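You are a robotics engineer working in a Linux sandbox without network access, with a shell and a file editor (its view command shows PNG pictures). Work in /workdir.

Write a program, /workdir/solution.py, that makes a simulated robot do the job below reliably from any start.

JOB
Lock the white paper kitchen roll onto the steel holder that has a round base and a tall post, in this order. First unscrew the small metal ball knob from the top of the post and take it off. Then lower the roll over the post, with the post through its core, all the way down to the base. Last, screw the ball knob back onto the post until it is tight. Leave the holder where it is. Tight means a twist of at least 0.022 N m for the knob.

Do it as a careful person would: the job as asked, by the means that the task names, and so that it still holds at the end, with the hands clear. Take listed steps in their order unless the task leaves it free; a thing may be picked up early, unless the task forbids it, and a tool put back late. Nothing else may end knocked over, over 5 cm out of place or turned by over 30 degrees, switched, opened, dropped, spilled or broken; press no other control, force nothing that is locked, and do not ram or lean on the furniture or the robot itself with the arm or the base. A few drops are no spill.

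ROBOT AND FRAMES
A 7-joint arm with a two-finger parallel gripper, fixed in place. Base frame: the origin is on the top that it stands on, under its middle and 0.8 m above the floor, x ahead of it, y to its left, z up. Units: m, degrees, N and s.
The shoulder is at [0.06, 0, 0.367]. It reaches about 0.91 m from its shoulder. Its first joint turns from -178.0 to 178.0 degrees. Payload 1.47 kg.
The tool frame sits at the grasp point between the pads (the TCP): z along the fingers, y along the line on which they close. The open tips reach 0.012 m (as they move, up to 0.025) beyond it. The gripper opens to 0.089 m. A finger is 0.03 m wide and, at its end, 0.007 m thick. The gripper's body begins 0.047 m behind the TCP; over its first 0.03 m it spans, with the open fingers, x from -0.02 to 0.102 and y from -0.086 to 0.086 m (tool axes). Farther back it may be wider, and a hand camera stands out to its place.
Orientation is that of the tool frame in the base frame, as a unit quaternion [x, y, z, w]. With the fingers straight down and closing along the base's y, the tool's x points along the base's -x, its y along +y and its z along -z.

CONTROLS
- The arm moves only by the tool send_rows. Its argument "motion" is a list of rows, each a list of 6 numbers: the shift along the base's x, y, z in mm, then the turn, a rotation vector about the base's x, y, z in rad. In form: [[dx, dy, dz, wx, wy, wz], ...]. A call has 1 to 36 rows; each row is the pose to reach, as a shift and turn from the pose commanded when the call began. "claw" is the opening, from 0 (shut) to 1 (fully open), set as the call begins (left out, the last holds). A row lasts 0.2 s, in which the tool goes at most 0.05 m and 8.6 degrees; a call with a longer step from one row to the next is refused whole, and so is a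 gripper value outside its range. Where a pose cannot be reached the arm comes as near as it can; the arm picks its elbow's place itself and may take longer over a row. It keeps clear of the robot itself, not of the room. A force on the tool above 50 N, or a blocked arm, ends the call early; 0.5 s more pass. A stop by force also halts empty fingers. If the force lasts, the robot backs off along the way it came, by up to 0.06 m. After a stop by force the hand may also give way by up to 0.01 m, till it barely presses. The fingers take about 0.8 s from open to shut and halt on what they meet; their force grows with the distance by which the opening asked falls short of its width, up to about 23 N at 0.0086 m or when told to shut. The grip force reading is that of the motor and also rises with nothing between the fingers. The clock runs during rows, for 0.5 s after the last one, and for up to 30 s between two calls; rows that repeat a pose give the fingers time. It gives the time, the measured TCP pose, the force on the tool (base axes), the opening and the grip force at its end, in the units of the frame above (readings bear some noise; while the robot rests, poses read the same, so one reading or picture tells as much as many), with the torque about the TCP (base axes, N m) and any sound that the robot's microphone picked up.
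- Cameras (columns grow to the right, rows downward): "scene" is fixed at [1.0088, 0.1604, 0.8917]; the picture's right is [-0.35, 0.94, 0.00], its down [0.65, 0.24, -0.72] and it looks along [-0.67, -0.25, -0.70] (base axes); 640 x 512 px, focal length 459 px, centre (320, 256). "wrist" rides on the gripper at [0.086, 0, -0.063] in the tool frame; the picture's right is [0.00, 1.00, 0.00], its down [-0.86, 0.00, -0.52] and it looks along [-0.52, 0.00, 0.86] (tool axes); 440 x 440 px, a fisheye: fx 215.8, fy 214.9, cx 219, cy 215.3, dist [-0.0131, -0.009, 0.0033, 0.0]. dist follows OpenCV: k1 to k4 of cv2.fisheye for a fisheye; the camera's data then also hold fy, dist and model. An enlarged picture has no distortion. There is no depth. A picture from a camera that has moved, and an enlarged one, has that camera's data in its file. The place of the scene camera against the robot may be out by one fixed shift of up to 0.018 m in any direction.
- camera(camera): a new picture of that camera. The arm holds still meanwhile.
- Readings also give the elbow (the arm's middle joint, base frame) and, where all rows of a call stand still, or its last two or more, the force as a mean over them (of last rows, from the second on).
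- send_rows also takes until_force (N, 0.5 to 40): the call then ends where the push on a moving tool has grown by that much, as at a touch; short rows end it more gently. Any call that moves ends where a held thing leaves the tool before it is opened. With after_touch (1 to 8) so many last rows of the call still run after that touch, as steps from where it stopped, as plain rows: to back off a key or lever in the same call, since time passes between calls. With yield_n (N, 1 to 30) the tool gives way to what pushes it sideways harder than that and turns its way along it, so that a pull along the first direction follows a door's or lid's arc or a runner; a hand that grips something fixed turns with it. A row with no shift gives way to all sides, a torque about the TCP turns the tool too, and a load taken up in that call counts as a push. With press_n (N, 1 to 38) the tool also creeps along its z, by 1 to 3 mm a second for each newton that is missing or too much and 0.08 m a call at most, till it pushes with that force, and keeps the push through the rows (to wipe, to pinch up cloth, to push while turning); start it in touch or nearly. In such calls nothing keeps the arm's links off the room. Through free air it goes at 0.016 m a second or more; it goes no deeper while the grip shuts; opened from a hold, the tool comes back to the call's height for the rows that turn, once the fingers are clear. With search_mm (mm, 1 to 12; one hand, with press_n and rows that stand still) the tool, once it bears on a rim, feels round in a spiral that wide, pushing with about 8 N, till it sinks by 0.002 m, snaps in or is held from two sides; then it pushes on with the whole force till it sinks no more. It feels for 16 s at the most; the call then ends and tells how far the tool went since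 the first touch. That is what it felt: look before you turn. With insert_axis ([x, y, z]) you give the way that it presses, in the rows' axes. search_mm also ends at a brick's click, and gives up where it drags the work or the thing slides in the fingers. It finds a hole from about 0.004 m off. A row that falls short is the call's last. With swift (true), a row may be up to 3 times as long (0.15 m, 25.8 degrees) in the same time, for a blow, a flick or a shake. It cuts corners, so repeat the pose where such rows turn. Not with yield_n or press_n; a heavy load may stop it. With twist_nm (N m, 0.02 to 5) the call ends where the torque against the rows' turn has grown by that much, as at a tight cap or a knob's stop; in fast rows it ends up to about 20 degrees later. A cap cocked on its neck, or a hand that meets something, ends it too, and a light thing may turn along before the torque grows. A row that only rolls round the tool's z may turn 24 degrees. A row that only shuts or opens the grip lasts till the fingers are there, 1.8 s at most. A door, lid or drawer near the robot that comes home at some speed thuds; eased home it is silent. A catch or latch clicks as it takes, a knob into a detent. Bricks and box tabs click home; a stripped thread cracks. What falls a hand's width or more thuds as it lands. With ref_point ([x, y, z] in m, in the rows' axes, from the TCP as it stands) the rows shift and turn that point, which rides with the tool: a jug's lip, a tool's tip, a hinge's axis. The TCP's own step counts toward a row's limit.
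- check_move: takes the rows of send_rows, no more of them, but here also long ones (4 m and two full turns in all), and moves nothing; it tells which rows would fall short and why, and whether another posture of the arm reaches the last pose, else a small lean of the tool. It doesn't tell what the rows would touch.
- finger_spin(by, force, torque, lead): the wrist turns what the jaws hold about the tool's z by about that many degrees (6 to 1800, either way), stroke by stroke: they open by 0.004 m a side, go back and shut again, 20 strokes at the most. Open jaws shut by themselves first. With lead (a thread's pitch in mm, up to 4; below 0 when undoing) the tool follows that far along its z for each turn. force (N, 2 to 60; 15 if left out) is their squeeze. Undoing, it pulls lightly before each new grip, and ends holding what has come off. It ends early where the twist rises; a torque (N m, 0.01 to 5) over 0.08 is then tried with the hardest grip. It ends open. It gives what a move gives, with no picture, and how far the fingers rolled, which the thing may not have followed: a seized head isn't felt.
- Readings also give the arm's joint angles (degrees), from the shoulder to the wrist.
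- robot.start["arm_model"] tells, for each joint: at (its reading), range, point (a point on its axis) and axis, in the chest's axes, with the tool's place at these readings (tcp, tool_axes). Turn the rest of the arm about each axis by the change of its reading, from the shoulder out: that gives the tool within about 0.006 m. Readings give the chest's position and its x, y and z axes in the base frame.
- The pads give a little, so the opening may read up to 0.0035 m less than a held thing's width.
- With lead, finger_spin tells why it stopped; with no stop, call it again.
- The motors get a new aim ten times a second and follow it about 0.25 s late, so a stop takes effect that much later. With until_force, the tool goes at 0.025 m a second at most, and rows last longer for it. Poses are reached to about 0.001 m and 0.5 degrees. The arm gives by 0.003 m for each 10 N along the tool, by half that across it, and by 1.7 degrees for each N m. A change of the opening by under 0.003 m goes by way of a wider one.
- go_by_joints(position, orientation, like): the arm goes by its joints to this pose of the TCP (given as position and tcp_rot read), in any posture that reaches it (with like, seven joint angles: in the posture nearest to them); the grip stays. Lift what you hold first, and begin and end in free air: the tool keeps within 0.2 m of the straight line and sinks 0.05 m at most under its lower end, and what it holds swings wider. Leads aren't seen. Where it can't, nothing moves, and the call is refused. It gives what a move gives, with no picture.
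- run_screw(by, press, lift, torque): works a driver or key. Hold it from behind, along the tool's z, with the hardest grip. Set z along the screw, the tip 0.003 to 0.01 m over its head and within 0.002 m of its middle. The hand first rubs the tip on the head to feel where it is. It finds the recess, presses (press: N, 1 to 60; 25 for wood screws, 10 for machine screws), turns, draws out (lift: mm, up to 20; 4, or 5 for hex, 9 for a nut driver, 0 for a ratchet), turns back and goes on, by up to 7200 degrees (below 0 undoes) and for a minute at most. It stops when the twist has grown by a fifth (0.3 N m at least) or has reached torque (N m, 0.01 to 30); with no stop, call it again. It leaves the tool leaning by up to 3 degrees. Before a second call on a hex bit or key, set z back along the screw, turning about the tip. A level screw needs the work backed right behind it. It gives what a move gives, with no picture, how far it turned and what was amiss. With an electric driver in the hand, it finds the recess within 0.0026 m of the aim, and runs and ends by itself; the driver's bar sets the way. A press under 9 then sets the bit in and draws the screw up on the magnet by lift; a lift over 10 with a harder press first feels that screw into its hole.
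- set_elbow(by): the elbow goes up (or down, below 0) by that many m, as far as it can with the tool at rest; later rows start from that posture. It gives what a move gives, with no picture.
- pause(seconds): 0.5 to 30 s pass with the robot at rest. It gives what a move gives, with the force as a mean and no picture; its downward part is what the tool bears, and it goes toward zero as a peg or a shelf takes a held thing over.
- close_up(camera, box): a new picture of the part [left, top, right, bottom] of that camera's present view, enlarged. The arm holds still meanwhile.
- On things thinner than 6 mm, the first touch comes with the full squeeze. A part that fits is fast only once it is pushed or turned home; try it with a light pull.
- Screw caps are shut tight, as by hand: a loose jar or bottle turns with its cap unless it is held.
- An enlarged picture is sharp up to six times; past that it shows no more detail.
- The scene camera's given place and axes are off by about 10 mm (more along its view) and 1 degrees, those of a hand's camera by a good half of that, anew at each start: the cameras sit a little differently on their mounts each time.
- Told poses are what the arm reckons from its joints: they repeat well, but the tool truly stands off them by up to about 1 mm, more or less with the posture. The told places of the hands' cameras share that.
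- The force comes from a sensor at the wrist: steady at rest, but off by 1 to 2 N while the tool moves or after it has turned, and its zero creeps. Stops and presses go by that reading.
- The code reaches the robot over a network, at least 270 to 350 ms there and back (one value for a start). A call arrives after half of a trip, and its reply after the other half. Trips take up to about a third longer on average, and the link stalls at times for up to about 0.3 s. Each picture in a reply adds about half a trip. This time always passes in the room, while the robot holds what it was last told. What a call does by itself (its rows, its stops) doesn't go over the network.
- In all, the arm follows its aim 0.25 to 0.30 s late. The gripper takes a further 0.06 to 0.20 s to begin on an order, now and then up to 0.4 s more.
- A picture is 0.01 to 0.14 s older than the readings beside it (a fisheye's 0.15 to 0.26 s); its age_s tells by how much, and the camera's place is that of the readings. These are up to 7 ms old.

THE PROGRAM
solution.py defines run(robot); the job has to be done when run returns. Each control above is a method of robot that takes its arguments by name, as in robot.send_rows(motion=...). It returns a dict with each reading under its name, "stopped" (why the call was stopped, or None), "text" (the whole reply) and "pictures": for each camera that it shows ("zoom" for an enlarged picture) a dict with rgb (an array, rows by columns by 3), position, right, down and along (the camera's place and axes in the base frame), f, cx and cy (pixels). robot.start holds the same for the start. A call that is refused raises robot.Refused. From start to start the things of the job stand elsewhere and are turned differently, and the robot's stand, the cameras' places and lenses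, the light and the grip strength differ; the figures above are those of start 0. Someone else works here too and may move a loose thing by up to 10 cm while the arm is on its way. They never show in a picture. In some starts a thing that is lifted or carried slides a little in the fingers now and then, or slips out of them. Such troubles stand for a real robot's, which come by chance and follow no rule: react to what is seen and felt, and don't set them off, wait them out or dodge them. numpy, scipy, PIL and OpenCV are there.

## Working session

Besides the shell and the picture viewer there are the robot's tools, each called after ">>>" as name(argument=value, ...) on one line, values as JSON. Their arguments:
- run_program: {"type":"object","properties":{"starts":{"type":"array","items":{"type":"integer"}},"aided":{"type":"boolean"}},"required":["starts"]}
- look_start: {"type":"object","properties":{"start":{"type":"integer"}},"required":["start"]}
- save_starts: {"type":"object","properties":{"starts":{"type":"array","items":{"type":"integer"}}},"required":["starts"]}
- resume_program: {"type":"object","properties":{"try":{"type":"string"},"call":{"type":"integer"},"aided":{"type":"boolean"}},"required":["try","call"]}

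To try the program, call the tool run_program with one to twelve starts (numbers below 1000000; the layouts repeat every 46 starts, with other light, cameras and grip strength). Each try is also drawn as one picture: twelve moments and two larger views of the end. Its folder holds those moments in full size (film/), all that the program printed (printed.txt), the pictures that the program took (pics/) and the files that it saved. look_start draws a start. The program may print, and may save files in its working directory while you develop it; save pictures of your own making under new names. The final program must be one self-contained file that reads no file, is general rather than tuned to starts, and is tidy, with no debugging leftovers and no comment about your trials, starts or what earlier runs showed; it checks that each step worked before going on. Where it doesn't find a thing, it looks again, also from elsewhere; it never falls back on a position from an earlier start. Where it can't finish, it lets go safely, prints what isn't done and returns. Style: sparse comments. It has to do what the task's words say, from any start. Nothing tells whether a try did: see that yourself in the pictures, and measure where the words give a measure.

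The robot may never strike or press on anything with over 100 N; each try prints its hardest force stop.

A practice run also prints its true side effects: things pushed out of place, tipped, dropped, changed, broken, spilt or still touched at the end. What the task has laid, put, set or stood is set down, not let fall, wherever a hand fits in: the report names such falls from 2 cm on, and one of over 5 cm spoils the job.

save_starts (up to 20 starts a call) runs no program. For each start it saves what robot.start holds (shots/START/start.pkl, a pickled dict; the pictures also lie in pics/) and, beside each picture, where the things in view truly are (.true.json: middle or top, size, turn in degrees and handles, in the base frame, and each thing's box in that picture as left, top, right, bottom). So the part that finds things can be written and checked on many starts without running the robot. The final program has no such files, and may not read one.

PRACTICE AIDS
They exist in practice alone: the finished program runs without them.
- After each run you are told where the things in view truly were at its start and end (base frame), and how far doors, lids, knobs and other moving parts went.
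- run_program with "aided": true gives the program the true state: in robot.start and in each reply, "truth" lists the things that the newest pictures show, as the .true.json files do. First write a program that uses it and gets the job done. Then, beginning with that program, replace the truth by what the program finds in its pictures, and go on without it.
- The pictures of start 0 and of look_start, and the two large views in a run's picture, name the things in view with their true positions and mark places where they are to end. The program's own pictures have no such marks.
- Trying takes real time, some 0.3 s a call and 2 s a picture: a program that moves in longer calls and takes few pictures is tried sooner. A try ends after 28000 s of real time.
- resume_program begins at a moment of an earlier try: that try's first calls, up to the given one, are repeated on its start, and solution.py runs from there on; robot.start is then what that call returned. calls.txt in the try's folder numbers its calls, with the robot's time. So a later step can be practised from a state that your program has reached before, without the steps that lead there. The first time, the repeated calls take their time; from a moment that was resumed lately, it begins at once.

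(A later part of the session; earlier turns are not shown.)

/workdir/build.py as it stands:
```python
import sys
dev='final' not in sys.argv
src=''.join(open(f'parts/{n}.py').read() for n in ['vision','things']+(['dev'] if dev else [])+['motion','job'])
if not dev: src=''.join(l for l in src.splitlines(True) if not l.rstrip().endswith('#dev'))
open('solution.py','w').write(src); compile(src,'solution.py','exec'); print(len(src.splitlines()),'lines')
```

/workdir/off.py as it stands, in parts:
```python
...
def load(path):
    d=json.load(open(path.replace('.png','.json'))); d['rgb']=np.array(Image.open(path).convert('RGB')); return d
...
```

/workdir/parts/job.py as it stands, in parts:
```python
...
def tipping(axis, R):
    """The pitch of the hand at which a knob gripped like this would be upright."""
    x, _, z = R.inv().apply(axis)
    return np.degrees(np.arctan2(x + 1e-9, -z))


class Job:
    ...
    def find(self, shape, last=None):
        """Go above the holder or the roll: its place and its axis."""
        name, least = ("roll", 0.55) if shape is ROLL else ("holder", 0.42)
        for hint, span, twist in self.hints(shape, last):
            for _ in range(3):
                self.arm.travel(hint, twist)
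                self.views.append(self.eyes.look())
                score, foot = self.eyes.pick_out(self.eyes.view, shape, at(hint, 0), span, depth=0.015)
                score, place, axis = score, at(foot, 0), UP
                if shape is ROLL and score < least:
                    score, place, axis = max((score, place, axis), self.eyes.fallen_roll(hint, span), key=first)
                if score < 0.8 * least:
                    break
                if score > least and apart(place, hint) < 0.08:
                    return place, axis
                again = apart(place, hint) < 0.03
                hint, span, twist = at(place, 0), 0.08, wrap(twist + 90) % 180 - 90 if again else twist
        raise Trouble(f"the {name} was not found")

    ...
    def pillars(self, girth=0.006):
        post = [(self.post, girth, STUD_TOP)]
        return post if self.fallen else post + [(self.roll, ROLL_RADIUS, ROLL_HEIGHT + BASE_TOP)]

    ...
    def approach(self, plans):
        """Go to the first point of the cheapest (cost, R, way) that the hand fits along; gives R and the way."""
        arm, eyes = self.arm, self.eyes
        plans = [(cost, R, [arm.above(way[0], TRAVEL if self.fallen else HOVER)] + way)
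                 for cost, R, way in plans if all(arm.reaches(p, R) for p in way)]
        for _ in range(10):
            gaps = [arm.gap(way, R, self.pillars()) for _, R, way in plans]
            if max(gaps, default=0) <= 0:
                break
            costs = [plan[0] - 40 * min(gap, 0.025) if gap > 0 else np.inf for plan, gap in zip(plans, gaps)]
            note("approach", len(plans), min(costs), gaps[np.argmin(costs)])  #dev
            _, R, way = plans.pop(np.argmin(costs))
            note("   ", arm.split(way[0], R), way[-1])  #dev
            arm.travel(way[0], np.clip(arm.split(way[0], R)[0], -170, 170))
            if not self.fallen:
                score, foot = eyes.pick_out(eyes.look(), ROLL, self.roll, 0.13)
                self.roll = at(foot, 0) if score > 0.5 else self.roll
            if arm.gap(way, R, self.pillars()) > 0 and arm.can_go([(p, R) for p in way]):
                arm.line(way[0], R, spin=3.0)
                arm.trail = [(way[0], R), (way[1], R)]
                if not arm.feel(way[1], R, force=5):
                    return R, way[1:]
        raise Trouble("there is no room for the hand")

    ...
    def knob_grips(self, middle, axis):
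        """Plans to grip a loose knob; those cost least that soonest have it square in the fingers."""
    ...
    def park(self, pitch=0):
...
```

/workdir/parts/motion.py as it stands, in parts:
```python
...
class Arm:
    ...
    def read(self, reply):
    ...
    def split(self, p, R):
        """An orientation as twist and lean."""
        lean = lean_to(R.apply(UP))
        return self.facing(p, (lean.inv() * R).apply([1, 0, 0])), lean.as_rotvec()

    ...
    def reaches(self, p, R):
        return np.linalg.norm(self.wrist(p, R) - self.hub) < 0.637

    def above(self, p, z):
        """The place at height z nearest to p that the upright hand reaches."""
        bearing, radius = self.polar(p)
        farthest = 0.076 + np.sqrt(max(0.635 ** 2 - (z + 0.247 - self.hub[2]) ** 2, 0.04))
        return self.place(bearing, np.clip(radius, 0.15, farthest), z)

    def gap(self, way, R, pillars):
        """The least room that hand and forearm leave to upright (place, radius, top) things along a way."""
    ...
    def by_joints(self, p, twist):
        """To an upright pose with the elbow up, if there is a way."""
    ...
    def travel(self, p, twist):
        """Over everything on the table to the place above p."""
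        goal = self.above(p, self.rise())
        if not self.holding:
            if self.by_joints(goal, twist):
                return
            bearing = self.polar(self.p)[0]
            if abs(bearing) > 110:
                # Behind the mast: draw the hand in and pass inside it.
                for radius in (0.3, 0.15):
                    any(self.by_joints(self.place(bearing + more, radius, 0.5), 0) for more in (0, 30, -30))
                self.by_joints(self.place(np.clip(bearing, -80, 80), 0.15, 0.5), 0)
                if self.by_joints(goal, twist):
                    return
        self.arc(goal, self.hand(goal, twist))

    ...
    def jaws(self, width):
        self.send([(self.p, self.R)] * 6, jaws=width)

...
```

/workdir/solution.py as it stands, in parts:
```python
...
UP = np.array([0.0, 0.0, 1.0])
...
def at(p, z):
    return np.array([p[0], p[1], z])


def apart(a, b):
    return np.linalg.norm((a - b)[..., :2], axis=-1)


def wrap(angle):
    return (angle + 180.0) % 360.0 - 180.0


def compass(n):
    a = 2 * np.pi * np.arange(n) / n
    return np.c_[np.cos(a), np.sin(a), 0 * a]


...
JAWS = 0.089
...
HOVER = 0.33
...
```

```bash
        left = min(self.turns, 2400) - 550
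        while left > 30:
            reply = self.robot.finger_spin(by=min(left, 1800), lead=THREAD_MM, torque=0.05)
            left -= max(abs(reply["fingers rolled"]), 100)
            if arm.read(reply):
                break
        for _ in range(16):
            arm.release(0.042)
            arm.roll(-60 - arm.twist)
            arm.settle(at(self.post, SEAT + KNOB_GRIP + 0.0008), arm.hand(self.post, -60))
            if not arm.grip("knob", 0.026, 0.037):
                break
            stop = None
            while arm.twist < 60 and arm.roll(70 - arm.twist, spin=3.6, twist_nm=0.07):
                note("twist stop", arm.twist)  #dev
                if stop is not None and arm.twist - stop < 15:
                    arm.release(0.05)
                    return True
                stop = arm.twist
        arm.release(0.05)
        return False

    def screw_on(self):
        arm = self.arm
        if not self.seat_knob():
            return not self.park()
        arm.line(at(arm.p, HOVER), step=0.01)
        height = self.over_post(0)
        if height is None or not self.close_on_knob(at(self.post, height + KNOB_GRIP), arm.hand(self.post, 0)):
            return False
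        tight = self.tighten()
        arm.line(at(arm.p, HOVER), step=0.01)
        return tight and self.over_post(0) == SEAT

    # The roll

    def wall_grip(self, foot):
        """The pose that pinches the roll's wall, one finger in the core; the hand leans if it is far."""
        arm = self.arm
        for twist in (self.roll_twist(foot), -90, 0, 90, -45, 45, -135, 135):
            upright = arm.hand(foot, twist)
            for lean in range(46):
                sine = np.sin(np.radians(lean))
                p = foot + ROLL_HEIGHT * UP - upright.apply(WALL_GRIP + [0, 0.002 + 0.01 * sine, -0.02 * sine])
                R = arm.leaning(foot, lean) * upright
                way = [p - R.apply([0, 0, 0.05]), p]
                if all(arm.reaches(q, R) for q in way):
                    if arm.gap(way, R, self.pillars()[:1]) > 0.002:
                        return p, R
                    break
        raise Trouble("the roll is out of reach")

    def pick_roll(self):
        arm, eyes = self.arm, self.eyes
        p, R = self.wall_grip(self.roll)
        arm.arc(p - R.apply([0, 0, 0.05]), R, jaws=0.066)
        score, foot = eyes.pick_out(eyes.look(), ROLL, self.roll, 0.02)
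        if score < 0.5:
            return False
        level = BASE_TOP if apart(foot, self.post) < 0.08 else 0.0
        foot = at(fit([eyes.view], ROLL, at(foot, level), shift=(0.01, 0.01, 0.001))[0], level)
        self.roll = at(foot, 0)
        note("roll err", truth_gap("roll", foot), foot)  #dev
        p, R = self.wall_grip(foot)
        back = R.apply([0, 0, -0.05])
        arm.settle(p + back, R)
        gripped = not arm.feel(p, R, force=4) and arm.grip("roll", 0.022, 0.04)
        arm.line(arm.p + (0.4 if gripped else 1) * back, step=0.005)
        return gripped

    def roll_pose(self, foot, twist, held):
        """The pose that has the held roll's foot there, as upright as the arm's reach allows."""
        offset, axis = held
        R = self.arm.hand(foot, twist)
        upright = lean_to(UP, R.apply(axis)) * R
        for lean in np.arange(0, 50, 0.5):
            R = self.arm.leaning(foot, lean) * upright
            if self.arm.reaches(foot - R.apply(offset), R):
                break
        return foot - R.apply(offset), R

    def carry_roll(self, goal, held):
        """Bring the roll's foot to goal, high enough to clear the post before it gets near."""
        arm = self.arm
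        start = arm.p + arm.R.apply(held[0])
        start[2] = max(start[2], 0.08)
        twist = arm.split(start, arm.R)[0]
        arm.arc(*self.roll_pose(start, twist, held), step=0.015, spin=2.5)
        a = np.r_[arm.polar(start), twist]
        d = np.r_[arm.polar(goal), self.roll_twist(self.post)] - a
        way = np.hypot(np.radians(d[0]) * max(a[1], a[1] + d[1]), d[1])
        climb = goal[2] - start[2]
        ramp = np.clip(way - 0.11, 0, 0.25)
        steep = np.hypot(ramp, climb) + 1e-6
        length = steep + way - ramp
        poses = []
        for t in eased(max(length / 0.022, length / (way + 1e-3) * max(abs(d[0]), abs(d[0] - d[2])) / 6)):
            up = min(t * length / steep, 1)
            c = a + d * (up * ramp + max(t * length - steep, 0)) / (way + 1e-9)
            poses.append(self.roll_pose(arm.place(c[0], c[1], start[2] + up * climb), c[2], held))
        arm.send(poses)

    def held_roll(self, held):
        """The roll's foot and axis in the tool's axes. The grip presses it oval."""
        arm = self.arm
        view = self.eyes.view.squeezed(arm.p + arm.R.apply([0, -0.007, 0]), [1.02, 0.85, 1])
        fits = [fit([view], HELD_ROLL, arm.p + arm.R.apply(held[0] + [0, 0, slid]), arm.R.apply(held[1]),
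                    shift=[0.005] * 3, tilt=2, reach=14) for slid in (0, 0.006, 0.012)]
        foot, axis, share = max(fits, key=lambda one: one[2])
        note("held roll", share, arm.R.inv().apply(foot - arm.p), arm.R.inv().apply(axis), "mid", arm.R.inv().apply(foot + 0.1125 * axis - arm.p), "true", truth_tool("roll", arm, 0))  #dev
        return (arm.R.inv().apply(foot - arm.p), arm.R.inv().apply(axis)) if share > 0.4 else held

    def follow_holder(self, held):
        """Check the post's place by its base; if the roll hides that, draw it aside and look again."""
        arm, eyes = self.arm, self.eyes
        for aside in (None, [-0.12, 0, 0], [-0.12, 0.1, 0], [-0.12, -0.1, 0]):
            if aside:
                self.carry_roll(at(self.post + arm.R.apply(aside), STUD_TOP + 0.02), held)
                eyes.look()
                score, foot = eyes.pick_out(eyes.close_up(self.post, 0.2), BASE, self.post, 0.12)
            else:
                score, foot = eyes.pick_out(eyes.view, BASE, self.post, 0.01)
            if score > (0.45 if aside else 0.3):
                _, middle, view = eyes.measure(BASE, at(foot, 0), 0.006, 0.0)
                seen = at(slide(view, middle, BASE.middle), 0)
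                note("base off", seen - self.post)  #dev
                if apart(seen, self.post) > 0.004:
                    self.post = seen
                return
        raise Trouble("the holder is no longer to be seen")

    def lower_roll(self):
        arm = self.arm
        held = (WALL_GRIP + ROLL_HEIGHT * UP, -UP)
        clear = STUD_TOP + 0.02

        def pose(z):
            return self.roll_pose(at(aim, z), self.roll_twist(self.post), held)

        def down(top, bottom, step):
            return [pose(z) for z in np.linspace(top, bottom, int((top - bottom) / step) + 2)[1:]]

        self.carry_roll(at(self.post, clear), held)
        for nudge in ((0, 0), (0, 0), (1, 0), (-1, 0), (0, 1), (0, -1)):
            self.eyes.look()
            held = self.held_roll(held)
            self.follow_holder(held)
            aim = self.post + arm.R.apply(np.r_[nudge, 0]) * [0.005, 0.005, 0]
            arm.arc(*pose(STUD_TOP + 0.008), step=0.015, spin=3)
            if not arm.send(down(STUD_TOP + 0.008, SEAT - 0.015, 0.002), until_force=3):
                break
            note("blocked at entry")  #dev
            arm.line(*pose(clear), step=0.01)
        else:
            raise Trouble("the roll's core did not go over the post")
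        self.landmarks = [ROLL, BARE_HOLDER]
        arm.send(down(SEAT - 0.015, 0.10, 0.005), until_force=4)

        # Make way for the post beside the finger in the core, then go on till the roll or the hand meets the holder.
        aside = arm.R.apply([0, -1, 0]) * [1, 1, 0]
        aim = self.post + 0.0045 * aside
        arm.feel(*pose(0.085), force=4)
        arm.feel(*pose(0.04), force=4)
        arm.feel(*pose(BASE_TOP - 0.004), step=0.0012)
        left = (arm.p + arm.R.apply(held[0]))[2] - BASE_TOP
        note("left to fall", left)  #dev
        if left > 0.04:
            raise Trouble("the roll sticks on the post")
        arm.line(arm.p + 0.001 * UP)
        arm.holding = None
        arm.line(arm.p + 0.003 * aside, step=0.001, hold=4, jaws=arm.opening + 0.008)
        arm.line(at(arm.p, HOVER), step=0.008)
        self.roll = self.post

    def roll_is_on(self):
        """Whether the roll stands on the base with the post in its core."""
        eyes = self.eyes
        self.over_post(self.roll_twist(self.post))
        score, foot = eyes.pick_out(eyes.view, ROLL, at(self.post, BASE_TOP), 0.02)
        foot = fit([eyes.view], ROLL, foot)[0]
        note("roll on?", score, foot - self.post)  #dev
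        return score > 0.45 and apart(foot, self.post) < 0.017 and abs(foot[2] - BASE_TOP) < 0.008

    def stand_roll(self, middle, axis):
        """Stand a fallen roll up. It is a little wider than the jaws, so they are pushed on and slid off downward."""
        arm = self.arm
        grips, places = [], []
        for top in (axis, -axis):
            centre = middle + 0.06 * top
            twist = np.clip(arm.facing(centre, top), -172, 172)
            for lean in (0, -12, 12, -24, 24):
                R = arm.hand(centre, twist) * Rot.from_euler("x", lean, degrees=True)
                way = [centre - R.apply([0, 0, back]) for back in (0.06, 0.009)]
                grips.append((abs(lean) / 20 + abs(twist) / 300, R, way))
        for cost, spot in self.bare_spots(0.06, [(self.post, 0.16), (self.knob, 0.11)]):
            for twist in (-90, 90, -65, 65):
                R = arm.hand(spot, twist, 85)
                back = -unit(R.apply(UP) * (1 - UP))
                way = [at(spot + d * back, z) for d, z in
                       ((0.01, 0.21), (0.01, 0.168), (0.02, 0.15), (0.044, 0.088), (0.085, 0.088), (0.085, TRAVEL))]
                places.append((cost, R, way))
        if not places:
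            raise Trouble("there is no bare place to stand the roll on")

        arm.jaws(JAWS)
        R, way = self.approach(grips)
        for _ in range(4):
            if np.linalg.norm(way[1] - arm.p) > 0.005:
                arm.feel(way[1], R, step=0.0015, force=22)
        if np.linalg.norm(way[1] - arm.p) > 0.02 or not arm.grip("roll", 0.07, 0.088):
            return
        R, way = self.approach(places)
        arm.feel(way[1], R, step=0.002, force=2.5)
        self.roll = at(way[0], 0)
        arm.holding = None
        arm.line(way[2], R, step=0.003)
        arm.jaws(JAWS)
        arm.trail = [(way[5], R)]
        for p in way[3:5]:
            arm.line(p, R, step=0.003)

    def put_roll_on(self):
        for _ in range(8):
            try:
                place, axis = self.find(ROLL, self.roll)
                self.roll, self.fallen = at(place, 0), axis[2] < 0.7
                if self.fallen:
                    self.stand_roll(place, axis)
                elif apart(place, self.post) > 0.025 and self.pick_roll():
                    self.lower_roll()
                if not self.fallen and apart(self.roll, self.post) < 0.025 and self.roll_is_on():
                    self.landmarks = [ROLL]
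                    return
            except Lost as lost:
                print(f"Looking for the roll: {lost}.")
                note("LOST", lost.place)  #dev
                self.roll = lost.place
            self.arm.rise()
        raise Trouble("the roll did not get onto the post")

    def let_go(self):
        """Set down what is still held, and take the hand away."""
        arm = self.arm
        if arm.holding == "knob":
            self.park()
        elif arm.holding and not self.fallen:
            held = (WALL_GRIP + ROLL_HEIGHT * UP, -UP)
            foot = arm.p + arm.R.apply(held[0])
            arm.line(*self.roll_pose(at(foot, STUD_TOP + 0.02), arm.split(foot, arm.R)[0], held), step=0.01)
            self.carry_roll(at(self.roll, STUD_TOP + 0.02), held)
            arm.feel(*self.roll_pose(at(self.roll, -0.003), self.roll_twist(self.post), held))
            arm.release(0.045)
        elif arm.holding:
            arm.travel(self.roll, 0)
            arm.feel(at(self.roll, ROLL_RADIUS), arm.hand(self.roll, 0))
            return arm.release(JAWS)
        arm.rise()


def run(robot):
    note_start(robot)  #dev
    job = Job(robot)
    steps = [(job.survey, "finding the holder and the roll"),
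             (lambda: job.with_knob(job.park), "taking the knob off"),
             (job.put_roll_on, "lowering the roll over the post"),
             (lambda: job.with_knob(job.screw_on), "screwing the knob back on tight")]
    steps = dev_resume(job, steps)  #dev
    for done, (step, _) in enumerate(steps):
        try:
            dev_step(job, _)  #dev
            step()
        except (Trouble, robot.Refused) as why:
            note_trace()  #dev
            print(f"Not done: {'; '.join(name for _, name in steps[done:])} ({why}).")
            break
    else:
        print("Done: the roll is on the holder and the knob is tight.")
    try:
        job.let_go()
    except (Trouble, robot.Refused) as why:
        print(f"The hand could not be taken clear ({why}).")
E
cat >> parts/dev.py <<'E'
def name_of(shape):
    return next((k for k, v in globals().items() if v is shape), "?")
def true_pose(name):
    t = TRUTH.get(name); return t and (t["centre"], t["tilt"], t["yaw"])
STATE = {"step": "", "drop": None}
DROPS = {}
RESUME = None
def dev_step(job, name):
    note("STEP", name); STATE["step"] = name.split()[0]
    if name.startswith("finding"):
        STATE["drop"] = DROPS.get(round(job.robot.start["position"][0], 3))
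    import pickle
    pickle.dump(dict(post=job.post, roll=job.roll, knob=job.knob, turns=job.turns, mount=job.eyes.mount, views=[(v.pic, v.tool.as_quat()) for v in job.views]), open(f"state_{STATE['step']}.pkl", "wb"))
def dev_resume(job, steps):
    return RESUME(job, steps) if RESUME else steps
def dev_drop(arm, poses):
    """test of the recoveries: let go once, at a share of the first level carry of a step"""
    plan = STATE["drop"]
    if plan and arm.holding and plan[0] == STATE["step"] and apart(poses[-1][0], arm.p) > 0.08:
        STATE["drop"] = None
        arm.send(poses[:max(1, int(plan[1] * len(poses)))])
        note("TEST DROP")
        arm.robot.send_rows(motion=[[0] * 6] * 4, claw=min((arm.opening + 0.02) / JAWS, 1)); arm.jaws(0)
    return poses
E
python3 build.py && python3 -m pyflakes solution.py 2>/dev/null | head; grep -n "" runs/013_start0/log.txt | grep -E "STEP|pick_out|measure|parking|seated|twist" | cut -c1-150 | head -60
```

```text
1355 lines
2:STEP finding the holder and the roll
6:pick_out [0.55, 0.34, 0.29, 0.24] 0.58 [ 0.295  -0.0694 -0.0069]
8:pick_out [0.53, 0.3, 0.14, 0.12] 0.59 [ 0.2955 -0.0712 -0.0077]
9:measure 0.76 0.58 [ 0.2973 -0.067   0.2616]
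10:measure 0.85 0.76 [ 0.2966 -0.0696 -0.0032]
12:pick_out [0.41, 0.25, 0.13, 0.1] 0.45 [ 0.3023 -0.065  -0.0081]
13:measure 0.68 0.57 [ 0.3047 -0.0656  0.2607]
14:measure 0.85 0.78 [ 0.3033 -0.0648 -0.0041]
16:pick_out [0.57, 0.24, 0.2, 0.19] 0.62 [ 0.3094 -0.068  -0.011 ]
17:measure 0.63 0.59 [ 0.3065 -0.0732  0.2614]
18:measure 0.85 0.84 [ 0.3083 -0.0716 -0.0045]
23:pick_out [0.73, 0.21, 0.21, 0.21] 0.75 [ 0.7398 -0.043  -0.0054]
24:parking 0.0567 0.0991 0.0567 [0.584 0.044 0.   ]
25:STEP taking the knob off
28:measure 0.7 0.66 [ 0.3026 -0.0702  0.2635]
43:parking 0.0567 0.0991 0.0567 [0.584 0.044 0.   ]
45:pick_out [0.77, 0.23, 0.23, 0.2] 0.78 [ 0.7393 -0.0429 -0.0019]
47:measure 0.66 0.68 [0.5823 0.0436 0.0722]
54:STEP lowering the roll over the post
57:pick_out [0.75, 0.21, 0.21, 0.21] 0.77 [ 0.7398 -0.0417  0.0001]
59:pick_out [0.71, 0.1, 0.06, 0.03] 0.73 [ 0.7391 -0.0404 -0.002 ]
70:pick_out [0.35, 0.19, 0.16, 0.14] 0.37 [ 0.303  -0.0672 -0.009 ]
71:measure 0.55 0.55 [ 0.3022 -0.0706  0.0013]
84:pick_out [0.73, 0.21, 0.18, 0.15] 0.73 [ 0.3039 -0.0624  0.0099]
86:STEP screwing the knob back on tight
89:pick_out [0.73, 0.43, 0.4, 0.4] 0.76 [ 0.5812  0.0449 -0.0103]
90:measure 0.81 0.81 [ 0.5803  0.0444 -0.0155]
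93:measure 0.86 0.75 [0.5851 0.0444 0.0013]
105:measure 0.72 0.83 [ 0.3016 -0.0701 -0.0011]
107:measure 0.66 0.63 [ 0.3011 -0.0707  0.3014]
113:seated at True 0.2727 [-0.4 -0.1  0.3]
116:measure 0.71 0.83 [ 0.3016 -0.0701 -0.0013]
118:measure 0.67 0.63 [ 0.301  -0.0702  0.3018]
124:seated at True 0.2726 [-0.3  0.   0.4]
127:measure 0.71 0.82 [ 0.3017 -0.07   -0.0009]
129:measure 0.67 0.66 [ 0.301  -0.07    0.3012]
135:seated at True 0.268 [-0.5  0.1  0.2]
169:twist -0.01
172:twist -0.04
175:twist -0.03
178:twist -0.04
187:twist -0.02
190:twist 0.02
193:twist 0.0
196:twist 0.01
205:twist -0.02
208:twist -0.04
211:twist -0.02
214:twist -0.03
221:twist -0.03
224:twist -0.02
227:twist -0.01
230:twist -0.01
239:twist -0.02
242:twist -0.03
245:twist -0.02
248:twist -0.02
254:twist -0.02
257:twist -0.05
260:twist -0.01
```

```bash
cd /workdir && python3 - <<'E'
s=open('parts/job.py').read()
s=s.replace('''                score, place, axis = score, at(foot, 0), UP
''','''                place, axis = at(foot, 0), UP
''')
s=s.replace('''                again = apart(place, hint) < 0.03
                hint, span, twist = at(place, 0), 0.08, wrap(twist + 90) % 180 - 90 if again else twist
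''','''                if apart(place, hint) < 0.03:
                    twist = 0 if twist else -90
                hint, span = at(place, 0), 0.08
''')
s=s.replace('''            return not self.park()
''','''            self.park()
            return False
''')
open('parts/job.py','w').write(s)
s=open('parts/motion.py').read()
s=s.replace('''        if not self.holding:
            if self.by_joints(goal, twist):''','''        if not self.holding:
            if self.opening < 0.04:
                self.jaws(JAWS)
            if self.by_joints(goal, twist):''')
open('parts/motion.py','w').write(s)
s=open('parts/dev.py').read()
i=s.index('    import pickle\n'); j=s.index('def dev_resume')
s=s[:i]+s[j:]
s=s.replace('round(job.robot.start["position"][0], 3)','round(job.robot.start["position"][0], 4)')
open('parts/dev.py','w').write(s)
E
python3 build.py && cat > t21.py <<'E'
from solution import *
import pickle
class R: start=pickle.load(open('shots/0/start.pkl','rb'))
j=Job(R); a=j.arm; j.post=np.array([0.45,0.0,0]); j.roll=np.array([0.7,0.1,0])
def best(middle,axis):
    plans=[(c,Rr,[a.above(w[0],HOVER)]+w) for c,Rr,w in j.knob_grips(middle,axis) if all(a.reaches(p,Rr) for p in w)]
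    g=[a.gap(w,Rr,j.pillars()) for _,Rr,w in plans]
    if max(g,default=0)<=0: return 'none'
    k=np.argmin([p[0]-40*min(x,0.025) if x>0 else 9e9 for p,x in zip(plans,g)]); Rr=plans[k][1]
    return f"{a.split(middle,Rr)[0]:.0f}/{tipping(UP,Rr):.0f}/{g[k]*1000:.0f}"
for rollon in (0,1):
    if rollon: j.roll=j.post
    for d in ((0.025,0.035,0.05,0.07,0.1,0.14) if not rollon else (0.066,0.08,0.1,0.14,0.18)):
        print(rollon,d,[best(j.post+d*c+(0.0125+0.012*(d<0.071))*UP,UP) for c in compass(8)[:5]])
print([best(np.array([x,0.2,0.016]),ax) for x in (0.3,0.6,0.8) for ax in compass(4)])
E
python3 t21.py
```

```text
1357 lines
0 0.025 ['none', '-60/-22/14', '-90/-22/18', '-120/-22/16', '-150/-22/9']
0 0.035 ['30/-22/5', '-60/-22/20', '-90/-22/25', '-120/-22/23', '-150/-22/15']
0 0.05 ['30/-22/16', '-30/-22/32', '-60/-12/28', '-120/-12/31', '-150/-12/24']
0 0.07 ['0/-22/29', '-30/-22/27', '-30/0/13', '-90/0/16', '-150/0/16']
0 0.1 ['30/-22/32', '-30/-12/28', '-30/0/37', '0/0/29', '-60/0/27']
0 0.14 ['60/-22/31', '-30/0/16', '0/0/55', '0/0/59', '0/0/27']
1 0.066 ['0/-22/11', '-30/-22/8', '-90/-22/8', '-120/-22/9', 'none']
1 0.08 ['0/-22/14', '-30/-22/21', '-90/-22/20', '-120/-22/23', '-150/-22/11']
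1 0.1 ['0/-22/30', '0/-22/26', '-60/-12/34', '-90/0/5', '-150/0/5']
1 0.14 ['0/-22/57', '0/-12/25', '-30/0/28', '-90/0/45', '-150/0/45']
1 0.18 ['0/0/1', '0/0/16', '0/0/54', '0/0/51', '-30/0/43']
['40/-22/76', '-50/-22/172', '-140/-22/154', '130/-22/86', '20/-22/115', '-70/-22/157', '-160/-22/58', '110/-12/34', '15/20/91', '-30/20/74', '-165/-22/87', '150/-22/67']
```

```bash
cd /workdir && sed -i 's/plan\[0\] - 40 \* min(gap, 0.025) if gap > 0/plan[0] - np.interp(gap, (0, 0.012, 0.03), (0, 1.4, 1.7)) if gap > 0/' parts/job.py && python3 build.py
```

```text
1357 lines
```

>>> run_program(starts=[0,4,6,8,15,26], aided=true)

```text
start 0: the program ran to its end; ended at 626 s after 147 calls; force stops 0; side effects: none; picture: runs/024_start0/film.png
truly, at the start (base frame, m): kitchen roll stand middle [0.302, -0.07, 0.138], turned -73.0 degrees; kitchen roll middle [0.739, -0.04, 0.113], turned 85.0 degrees; knob middle [0.302, -0.07, 0.275], turned -73.0 degrees
truly, at the end (base frame, m): kitchen roll stand middle [0.302, -0.071, 0.138], turned -73.0 degrees; kitchen roll middle [0.305, -0.064, 0.125], turned -15.0 degrees; knob middle [0.302, -0.071, 0.275], turned 156.0 degrees
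Done: the roll is on the holder and the knob is tight.

start 4: the program ran to its end; ended at 766 s after 155 calls; force stops 0; side effects: none; picture: runs/024_start4/film.png
truly, at the start (base frame, m): kitchen roll stand middle [0.231, -0.045, 0.138], turned -121.0 degrees; kitchen roll middle [0.426, 0.015, 0.113], turned -141.0 degrees; knob middle [0.231, -0.045, 0.275], turned -121.0 degrees
truly, at the end (base frame, m): kitchen roll stand middle [0.231, -0.046, 0.138], turned -124.0 degrees; kitchen roll middle [0.232, -0.039, 0.125], turned 108.0 degrees; knob middle [0.231, -0.046, 0.275], turned 165.0 degrees
Done: the roll is on the holder and the knob is tight.

start 6: the program ran to its end; ended at 824 s after 207 calls; force stops 0; side effects: none; picture: runs/024_start6/film.png
truly, at the start (base frame, m): kitchen roll stand middle [0.149, -0.18, 0.138], turned 63.0 degrees; kitchen roll middle [0.47, -0.444, 0.113], turned -126.0 degrees; knob middle [0.149, -0.18, 0.275], turned 63.0 degrees
truly, at the end (base frame, m): kitchen roll stand middle [0.149, -0.182, 0.138], turned 58.0 degrees; kitchen roll middle [0.156, -0.177, 0.125], turned 105.0 degrees; knob middle [0.149, -0.182, 0.275], turned -30.0 degrees
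Looking for the roll: the roll slipped out of the fingers.
Looking for the roll: the roll slipped out of the fingers.
Looking for the knob: the knob slipped out of the fingers.
Done: the roll is on the holder and the knob is tight.

start 8: the program ran to its end; ended at 297 s after 72 calls; force stops 0; side effects: roll stand/cap tipped; picture: runs/024_start8/film.png
truly, at the start (base frame, m): kitchen roll stand middle [0.445, 0.049, 0.138], turned 171.0 degrees; kitchen roll middle [0.661, -0.024, 0.113], turned 60.0 degrees; knob middle [0.445, 0.049, 0.275], turned 171.0 degrees
truly, at the end (base frame, m): kitchen roll stand middle [0.443, 0.043, 0.138], turned 171.0 degrees; kitchen roll middle [0.661, -0.024, 0.113], turned 60.0 degrees
Looking for the knob: the knob slipped out of the fingers.
Not done: taking the knob off; lowering the roll over the post; screwing the knob back on tight (there is no room for the hand).

start 15: the program ran to its end; ended at 1009 s after 249 calls; force stops 0; side effects: none; picture: runs/024_start15/film.png
truly, at the start (base frame, m): kitchen roll stand middle [0.227, -0.012, 0.138], turned -123.0 degrees; kitchen roll middle [0.729, 0.01, 0.113], turned 81.0 degrees; knob middle [0.227, -0.012, 0.275], turned -123.0 degrees
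truly, at the end (base frame, m): kitchen roll stand middle [0.227, -0.012, 0.138], turned -125.0 degrees; kitchen roll middle [0.228, -0.007, 0.125], turned -7.0 degrees; knob middle [0.227, -0.012, 0.275], turned -120.0 degrees
Looking for the knob: the knob slipped out of the fingers.
Looking for the knob: the knob slipped out of the fingers.
Looking for the knob: the knob slipped out of the fingers.
Done: the roll is on the holder and the knob is tight.

start 26: the program ran to its end; ended at 599 s after 155 calls; force stops 0; side effects: none; picture: runs/024_start26/film.png
truly, at the start (base frame, m): kitchen roll stand middle [0.009, 0.622, 0.138], turned -110.0 degrees; kitchen roll middle [0.059, 0.284, 0.113], turned -161.0 degrees
truly, at the end (base frame, m): kitchen roll stand middle [0.009, 0.622, 0.138], turned -110.0 degrees; kitchen roll middle [0.01, 0.618, 0.125], turned -155.0 degrees; knob middle [0.009, 0.622, 0.275], turned -146.0 degrees
Done: the roll is on the holder and the knob is tight.
```

```bash
cd /workdir && sed -n '/^turns/,$p' runs/024_start8/log.txt | cut -c1-230 | head -70
```

```text
turns 2181.0
  . 231.7 [0.442, 0.0436, 0.3015] J [79, -36, -63, 134, -35, 68, -172] F [-0.27, -0.3, 0.09] T -0.01 op 0.0308    
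  . 234.2 [0.4418, 0.0432, 0.3132] J [84, -43, -64, 132, -40, 74, -168] F [-0.3, 0.0, -0.6] T -0.01 op 0.0308    
approach 33 -2.7352 0.0985
    (np.float64(-89.99999999999997), array([ 0., -0.,  0.])) [0.32   0.136  0.0185]
  . 236.9 [0.442, 0.044, 0.3306] J [77, -37, -60, 131, -33, 73, -142] F [-0.2, 0.1, -0.6] T 0.0 op 0.0308    
  . 239.4 [0.375, 0.105, 0.3294] J [68, -38, -42, 141, -26, 71, -101] F [0.2, -0.1, -0.3] T 0.0 op 0.0 stopped in row 9: the held thing left the tool; the commande   [('stand', [0.443, 0.043, 0.138], 0, 171.0), ('roll', [0.661, -0
LOST [0.4085 0.0745 0.    ]
  . 241.4 [0.3749, 0.1051, 0.4001] J [68, -38, -37, 131, -22, 82, -102] F [0.3, 0.4, -0.2] T 0.01 op 0.0    
  . 244.4 [0.375, 0.105, 0.3999] J [68, -38, -37, 131, -22, 82, -102] F [0.3, 0.21, -0.2] T 0.01 op 0.0884    
  . 247.6 [0.4449, 0.0488, 0.4001] J [32, -19, -22, 123, -7, 75, 7] F [0.4, 0.4, -0.5] T 0.03 op 0.0884    
  . 249.7 [0.4455, 0.0494, 0.3297] J [32, -17, -23, 132, -7, 64, 6] F [0.5, 0.2, -0.3] T 0.03 op 0.0884    
measure KNOB 0.17 0.1 [0.4423 0.0569 0.2634]
measure STUD 0.64 0.73 [0.4433 0.0435 0.0007]
stud off [-0.0024 -0.0055  0.    ] [-0.0002  0.0004]
  . 253.4 [0.4453, 0.0487, 0.4006] J [31, -19, -21, 123, -7, 75, 6] F [0.6, 0.3, -0.3] T 0.02 op 0.0884    
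  . 255.4 [0.4427, 0.0433, 0.4] J [-18, -20, 20, 123, 7, 75, 0] F [0.6, 0.0, -0.6] T 0.01 op 0.0884    
shiny 0.46 0.27 0.02 [0.3396 0.0502 0.0125]
  . 258.9 [0.6603, -0.0255, 0.4004] J [-3, 26, 0, 70, 0, 84, 15] F [0.4, 0.2, -0.4] T 0.02 op 0.0884    
shiny 0.39 0.43 0.02 [ 0.5999 -0.0239  0.2495]
shiny 0.37 0.61 0.06 [ 0.62   -0.0633  0.2495]
shiny 0.34 0.56 0.13 [0.6565 0.0319 0.2495]
shiny 0.31 0.53 0.16 [0.6823 0.0319 0.2495]
knob pose 0.51 [ 0.6107 -0.0261  0.268 ] [ 0.0799 -0.9895  0.1202] ([0.274, 0.199, 0.034], 90, -151.0)
knob pose 0.54 [ 0.6244 -0.0656  0.2576] [ 0.0075  0.9922 -0.1243] ([0.274, 0.199, 0.034], 90, -151.0)
knob pose 0.68 [0.6569 0.0388 0.2357] [-0.968  -0.1114  0.225 ] ([0.274, 0.199, 0.034], 90, -151.0)
approach 53 4.1488 0.004
    (np.float64(87.6587289415005), array([ 0.3833,  0.0235, -0.    ])) [0.6591 0.0309 0.2553]
  . 267.4 [0.6598, 0.0117, 0.4003] J [5, 26, -5, 70, 2, 84, 86] F [0.1, -0.3, -0.6] T 0.01 op 0.0884    
pick_out ROLL [0.86, 0.23, 0.22, 0.21] 0.87 [ 0.6615 -0.0236 -0.003 ]
check every row is in reach
  . 271.0 [0.6606, 0.0126, 0.3298] J [-6, 29, -1, 79, 23, 77, 73] F [0.3, 0.1, -0.6] T 0.02 op 0.0884    
  . 273.3 [0.6605, 0.0123, 0.3015] J [-6, 30, -1, 83, 23, 73, 72] F [-0.5, 0.1, 0.2] T -0.03 op 0.0884    
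knob pose 0.64 [0.6501 0.0204 0.2505] [-0.9906 -0.0836 -0.1079] ([0.274, 0.199, 0.034], 90, -151.0)
knob err [ 0.3761 -0.1786  0.2165]
approach 53 1.1548 0.0066
    (np.float64(-3.0468146524534916), array([ 0.0514, -0.6087,  0.    ])) [0.6398 0.0195 0.2652]
  . 277.4 [0.6605, 0.0121, 0.3014] J [-6, 30, -1, 83, 24, 74, 72] F [-0.5, 0.4, 0.5] T -0.03 op 0.0884    
  . 278.9 [0.6599, 0.0121, 0.33] J [-6, 28, -2, 80, 23, 77, 73] F [-0.2, 0.4, 0.2] T -0.01 op 0.0884    
  . 281.2 [0.6602, 0.0124, 0.4002] J [5, 26, -6, 70, 2, 84, 86] F [-0.1, -0.1, 0.4] T -0.01 op 0.0884    
  . 283.9 [0.6109, 0.0171, 0.3996] J [-15, 15, 20, 87, -5, 79, 0] F [0.0, 0.3, 0.5] T 0.01 op 0.0884    
pick_out ROLL [0.86, 0.25, 0.23, 0.22] 0.86 [ 0.6605 -0.0246  0.0007]
check every row is in reach
  . 288.4 [0.6117, 0.0176, 0.33] J [-17, -2, 19, 134, 9, 13, -10] F [0.0, -0.1, 0.2] T 0.02 op 0.0884    
  . 290.5 [0.6115, 0.0165, 0.3067] J [-16, 1, 19, 136, 10, 9, -12] F [-0.2, 0.0, 0.1] T 0.0 op 0.0884    
knob pose 0.55 [0.6563 0.0106 0.2453] [-0.1119  0.9865 -0.1192] ([0.274, 0.199, 0.034], 90, -151.0)
knob err [ 0.3827 -0.1885  0.207 ]
Traceback (most recent call last):
  File "solution.py", line 1347, in run
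    step()
    ~~~~^^
  File "solution.py", line 1340, in <lambda>
    (lambda: job.with_knob(job.park), "taking the knob off"),
             ~~~~~~~~~~~~~^^^^^^^^^^
  File "solution.py", line 1002, in with_knob
    tipped = self.take_knob()
  File "solution.py", line 996, in take_knob
    return self.pick_knob()
           ~~~~~~~~~~~~~~^^
  File "solution.py", line 976, in pick_knob
    R, _ = self.approach(self.knob_grips(middle, axis))
           ~~~~~~~~~~~~~^^^^^^^^^^^^^^^^^^^^^^^^^^^^^^^
  File "solution.py", line 898, in approach
    raise Trouble("there is no room for the hand")
<run_path>.Trouble: there is no room for the hand

  . 294.5 [0.611, 0.0173, 0.3299] J [-16, -2, 18, 134, 9, 13, -10] F [-0.1, 0.3, 0.0] T -0.03 op 0.0884    
  . 297.1 [0.6113, 0.0171, 0.4002] J [-14, 15, 19, 87, -5, 79, 1] F [0.3, 0.2, 0.1] T 0.0 op 0.0884    
```

View /workdir/runs/024_start8/film.png

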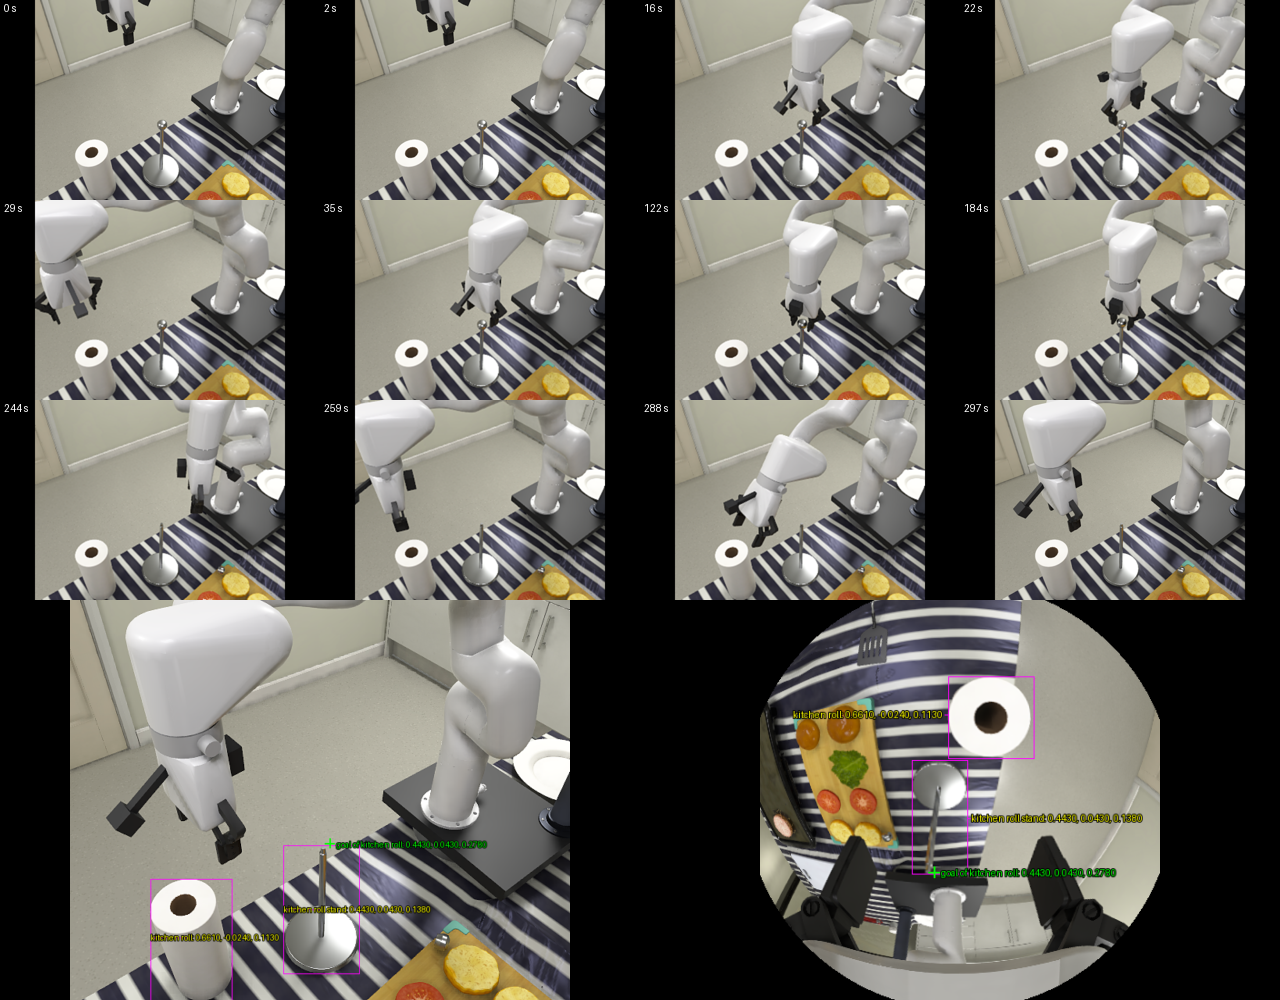

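```bash
cd /workdir && cat > sm.sh <<'E'
#!/bin/bash
# short story of a run
grep -E "^(STEP|LOST|TEST|knob pose|knob err|fallen|approach|touched|twist stop|blocked|left to|roll on|turns|mount|check would|base off|on post|held knob|by_joints)|Trouble:" runs/$1/log.txt | cut -c1-${2:-150}
E
chmod +x sm.sh; ./sm.sh 024_start6; echo; ./sm.sh 024_start15
```

```text
STEP finding the holder and the roll
by_joints refused [ 0.1661 -0.1781  0.4   ] 0
mount [ 0.0052 -0.0039 -0.009   0.0054  0.0042  0.0012] post [ 0.149  -0.1808  0.    ] worst 1.1605 err [-0.     -0.0008]
STEP taking the knob off
by_joints refused [ 0.149  -0.1808  0.4   ] 0
on post 0.263 [-0.0002 -0.      0.    ] [-0.0002 -0.0008]
turns 2221.0
approach 39 -3.4259 0.0472
STEP lowering the roll over the post
LOST [ 0.4123 -0.3969  0.    ]
LOST [ 0.3835 -0.3788  0.    ]
base off [-0.0009 -0.0024  0.    ]
left to fall 0.0171
roll on? 0.7432 [0.0067 0.0026 0.0155]
STEP screwing the knob back on tight
knob pose 0.91 [ 0.3661 -0.2763  0.0115] [0.0012 0.0114 0.9999] ([0.367, -0.275, 0.013], 0, -95.0)
approach 55 -1.7 0.0587
knob pose 0.88 [ 0.3673 -0.2758  0.0129] [ 0.0148 -0.0087  0.9999] ([0.367, -0.275, 0.013], 0, -95.0)
knob err [ 0.0001 -0.0007 -0.0005]
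LOST [ 0.3669 -0.2769  0.    ]
knob pose 0.91 [ 0.3616 -0.2708  0.0115] [-0.0026  0.0021  1.    ] ([0.363, -0.27, 0.013], 0, -96.0)
approach 55 -1.7 0.062
knob pose 0.82 [ 0.3619 -0.2703  0.0121] [ 0.021  -0.0109  0.9997] ([0.363, -0.27, 0.013], 0, -96.0)
knob err [-0.0008 -0.0005 -0.0005]
held knob [-0.0001  0.0004  0.0265] true (array([0.0003, 0.0003, 0.0273]), 0)
touched at 0.2704
held knob [-0.0028  0.0002  0.0277] true (array([-0.0015,  0.0001,  0.0276]), 1)
touched at 0.2746
on post 0.2695 [0.0007 0.0004 0.    ] [-0.0008 -0.0001]
twist stop -54.4538
twist stop -52.3639
on post 0.263 [ 0.0002 -0.0006  0.    ] [-0.0002 -0.    ]

STEP finding the holder and the roll
mount [ 0.0064 -0.0029 -0.0041  0.0039  0.0085  0.001 ] post [ 0.2268 -0.0119  0.    ] worst 0.9316 err [-0.0002  0.0001]
STEP taking the knob off
on post 0.263 [ 0.0001 -0.      0.    ] [-0.0001  0.    ]
turns 2170.0
approach 60 -3.688 0.0878
STEP lowering the roll over the post
base off [0.0004 0.0002 0.    ]
left to fall 0.0034
roll on? 0.7476 [0.0022 0.006  0.0147]
STEP screwing the knob back on tight
knob pose 0.82 [ 0.4794  0.0504 -0.0123] [-0.0034  0.0015  1.    ] ([0.485, 0.053, 0.013], 0, 120.0)
approach 55 -1.7 0.0809
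knob pose 0.71 [0.4837 0.0517 0.0116] [ 0.0058 -0.0024  1.    ] ([0.485, 0.053, 0.013], 0, 120.0)
knob err [-0.0007 -0.0012 -0.0005]
LOST [0.4844 0.0516 0.    ]
knob pose 0.84 [ 0.4769  0.0448 -0.0131] [-0.0014  0.      1.    ] ([0.483, 0.047, 0.013], 0, 127.0)
approach 55 -1.7 0.0793
knob pose 0.69 [0.4814 0.0464 0.0119] [0.0032 0.0034 1.    ] ([0.483, 0.047, 0.013], 0, 127.0)
knob err [-0.0012 -0.0006 -0.0005]
LOST [0.4832 0.0469 0.    ]
knob pose 0.84 [ 0.4762  0.0462 -0.0135] [0.0001 0.0021 1.    ] ([0.482, 0.048, 0.013], 0, 146.0)
approach 55 -1.7 0.0856
knob pose 0.68 [0.4807 0.0473 0.0116] [0.0074 0.0017 1.    ] ([0.482, 0.048, 0.013], 0, 146.0)
knob err [-0.0007 -0.0006 -0.0005]
LOST [0.4811 0.0476 0.    ]
knob pose 0.5 [ 0.4662  0.01   -0.0215] [ 0.0773  0.997  -0.0051] ([0.475, 0.016, 0.016], 90, 177.0)
knob pose 0.52 [ 0.2626 -0.0848  0.0447] [ 0.4004 -0.9163 -0.0101] ([0.475, 0.016, 0.016], 90, 177.0)
knob pose 0.74 [ 0.478   0.0182 -0.0064] [-0.0387 -0.9991  0.0148] ([0.475, 0.016, 0.016], 90, 177.0)
knob pose 0.58 [ 0.1956  0.078  -0.0214] [ 0.9642  0.0913 -0.2489] ([0.475, 0.016, 0.016], 90, 177.0)
approach 65 -0.0788 0.0733
knob pose 0.74 [0.4738 0.0156 0.0155] [-0.05   -0.9987  0.0136] ([0.475, 0.016, 0.016], 90, 177.0)
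knob err [-0.0012 -0.0011  0.    ]
approach 57 -3.6754 0.0615
knob pose 0.78 [ 0.4055  0.0705 -0.0134] [-0.0045  0.0017  1.    ] ([0.411, 0.074, 0.013], 0, -162.0)
approach 55 -1.6919 0.0295
knob pose 0.8 [0.4101 0.0729 0.0125] [ 0.0232 -0.0052  0.9997] ([0.411, 0.074, 0.013], 0, -162.0)
knob err [-0.0009 -0.0011 -0.0005]
held knob [-0.0002  0.0002  0.0263] true (array([ 0.0005, -0.0001,  0.0268]), 0)
touched at 0.2697
on post 0.2694 [-0.0001  0.0004  0.    ] [-0.0005 -0.    ]
twist stop 6.641
twist stop 9.8694
on post 0.263 [ 0.0008 -0.0002  0.    ] [ 0.0004 -0.0006]
```

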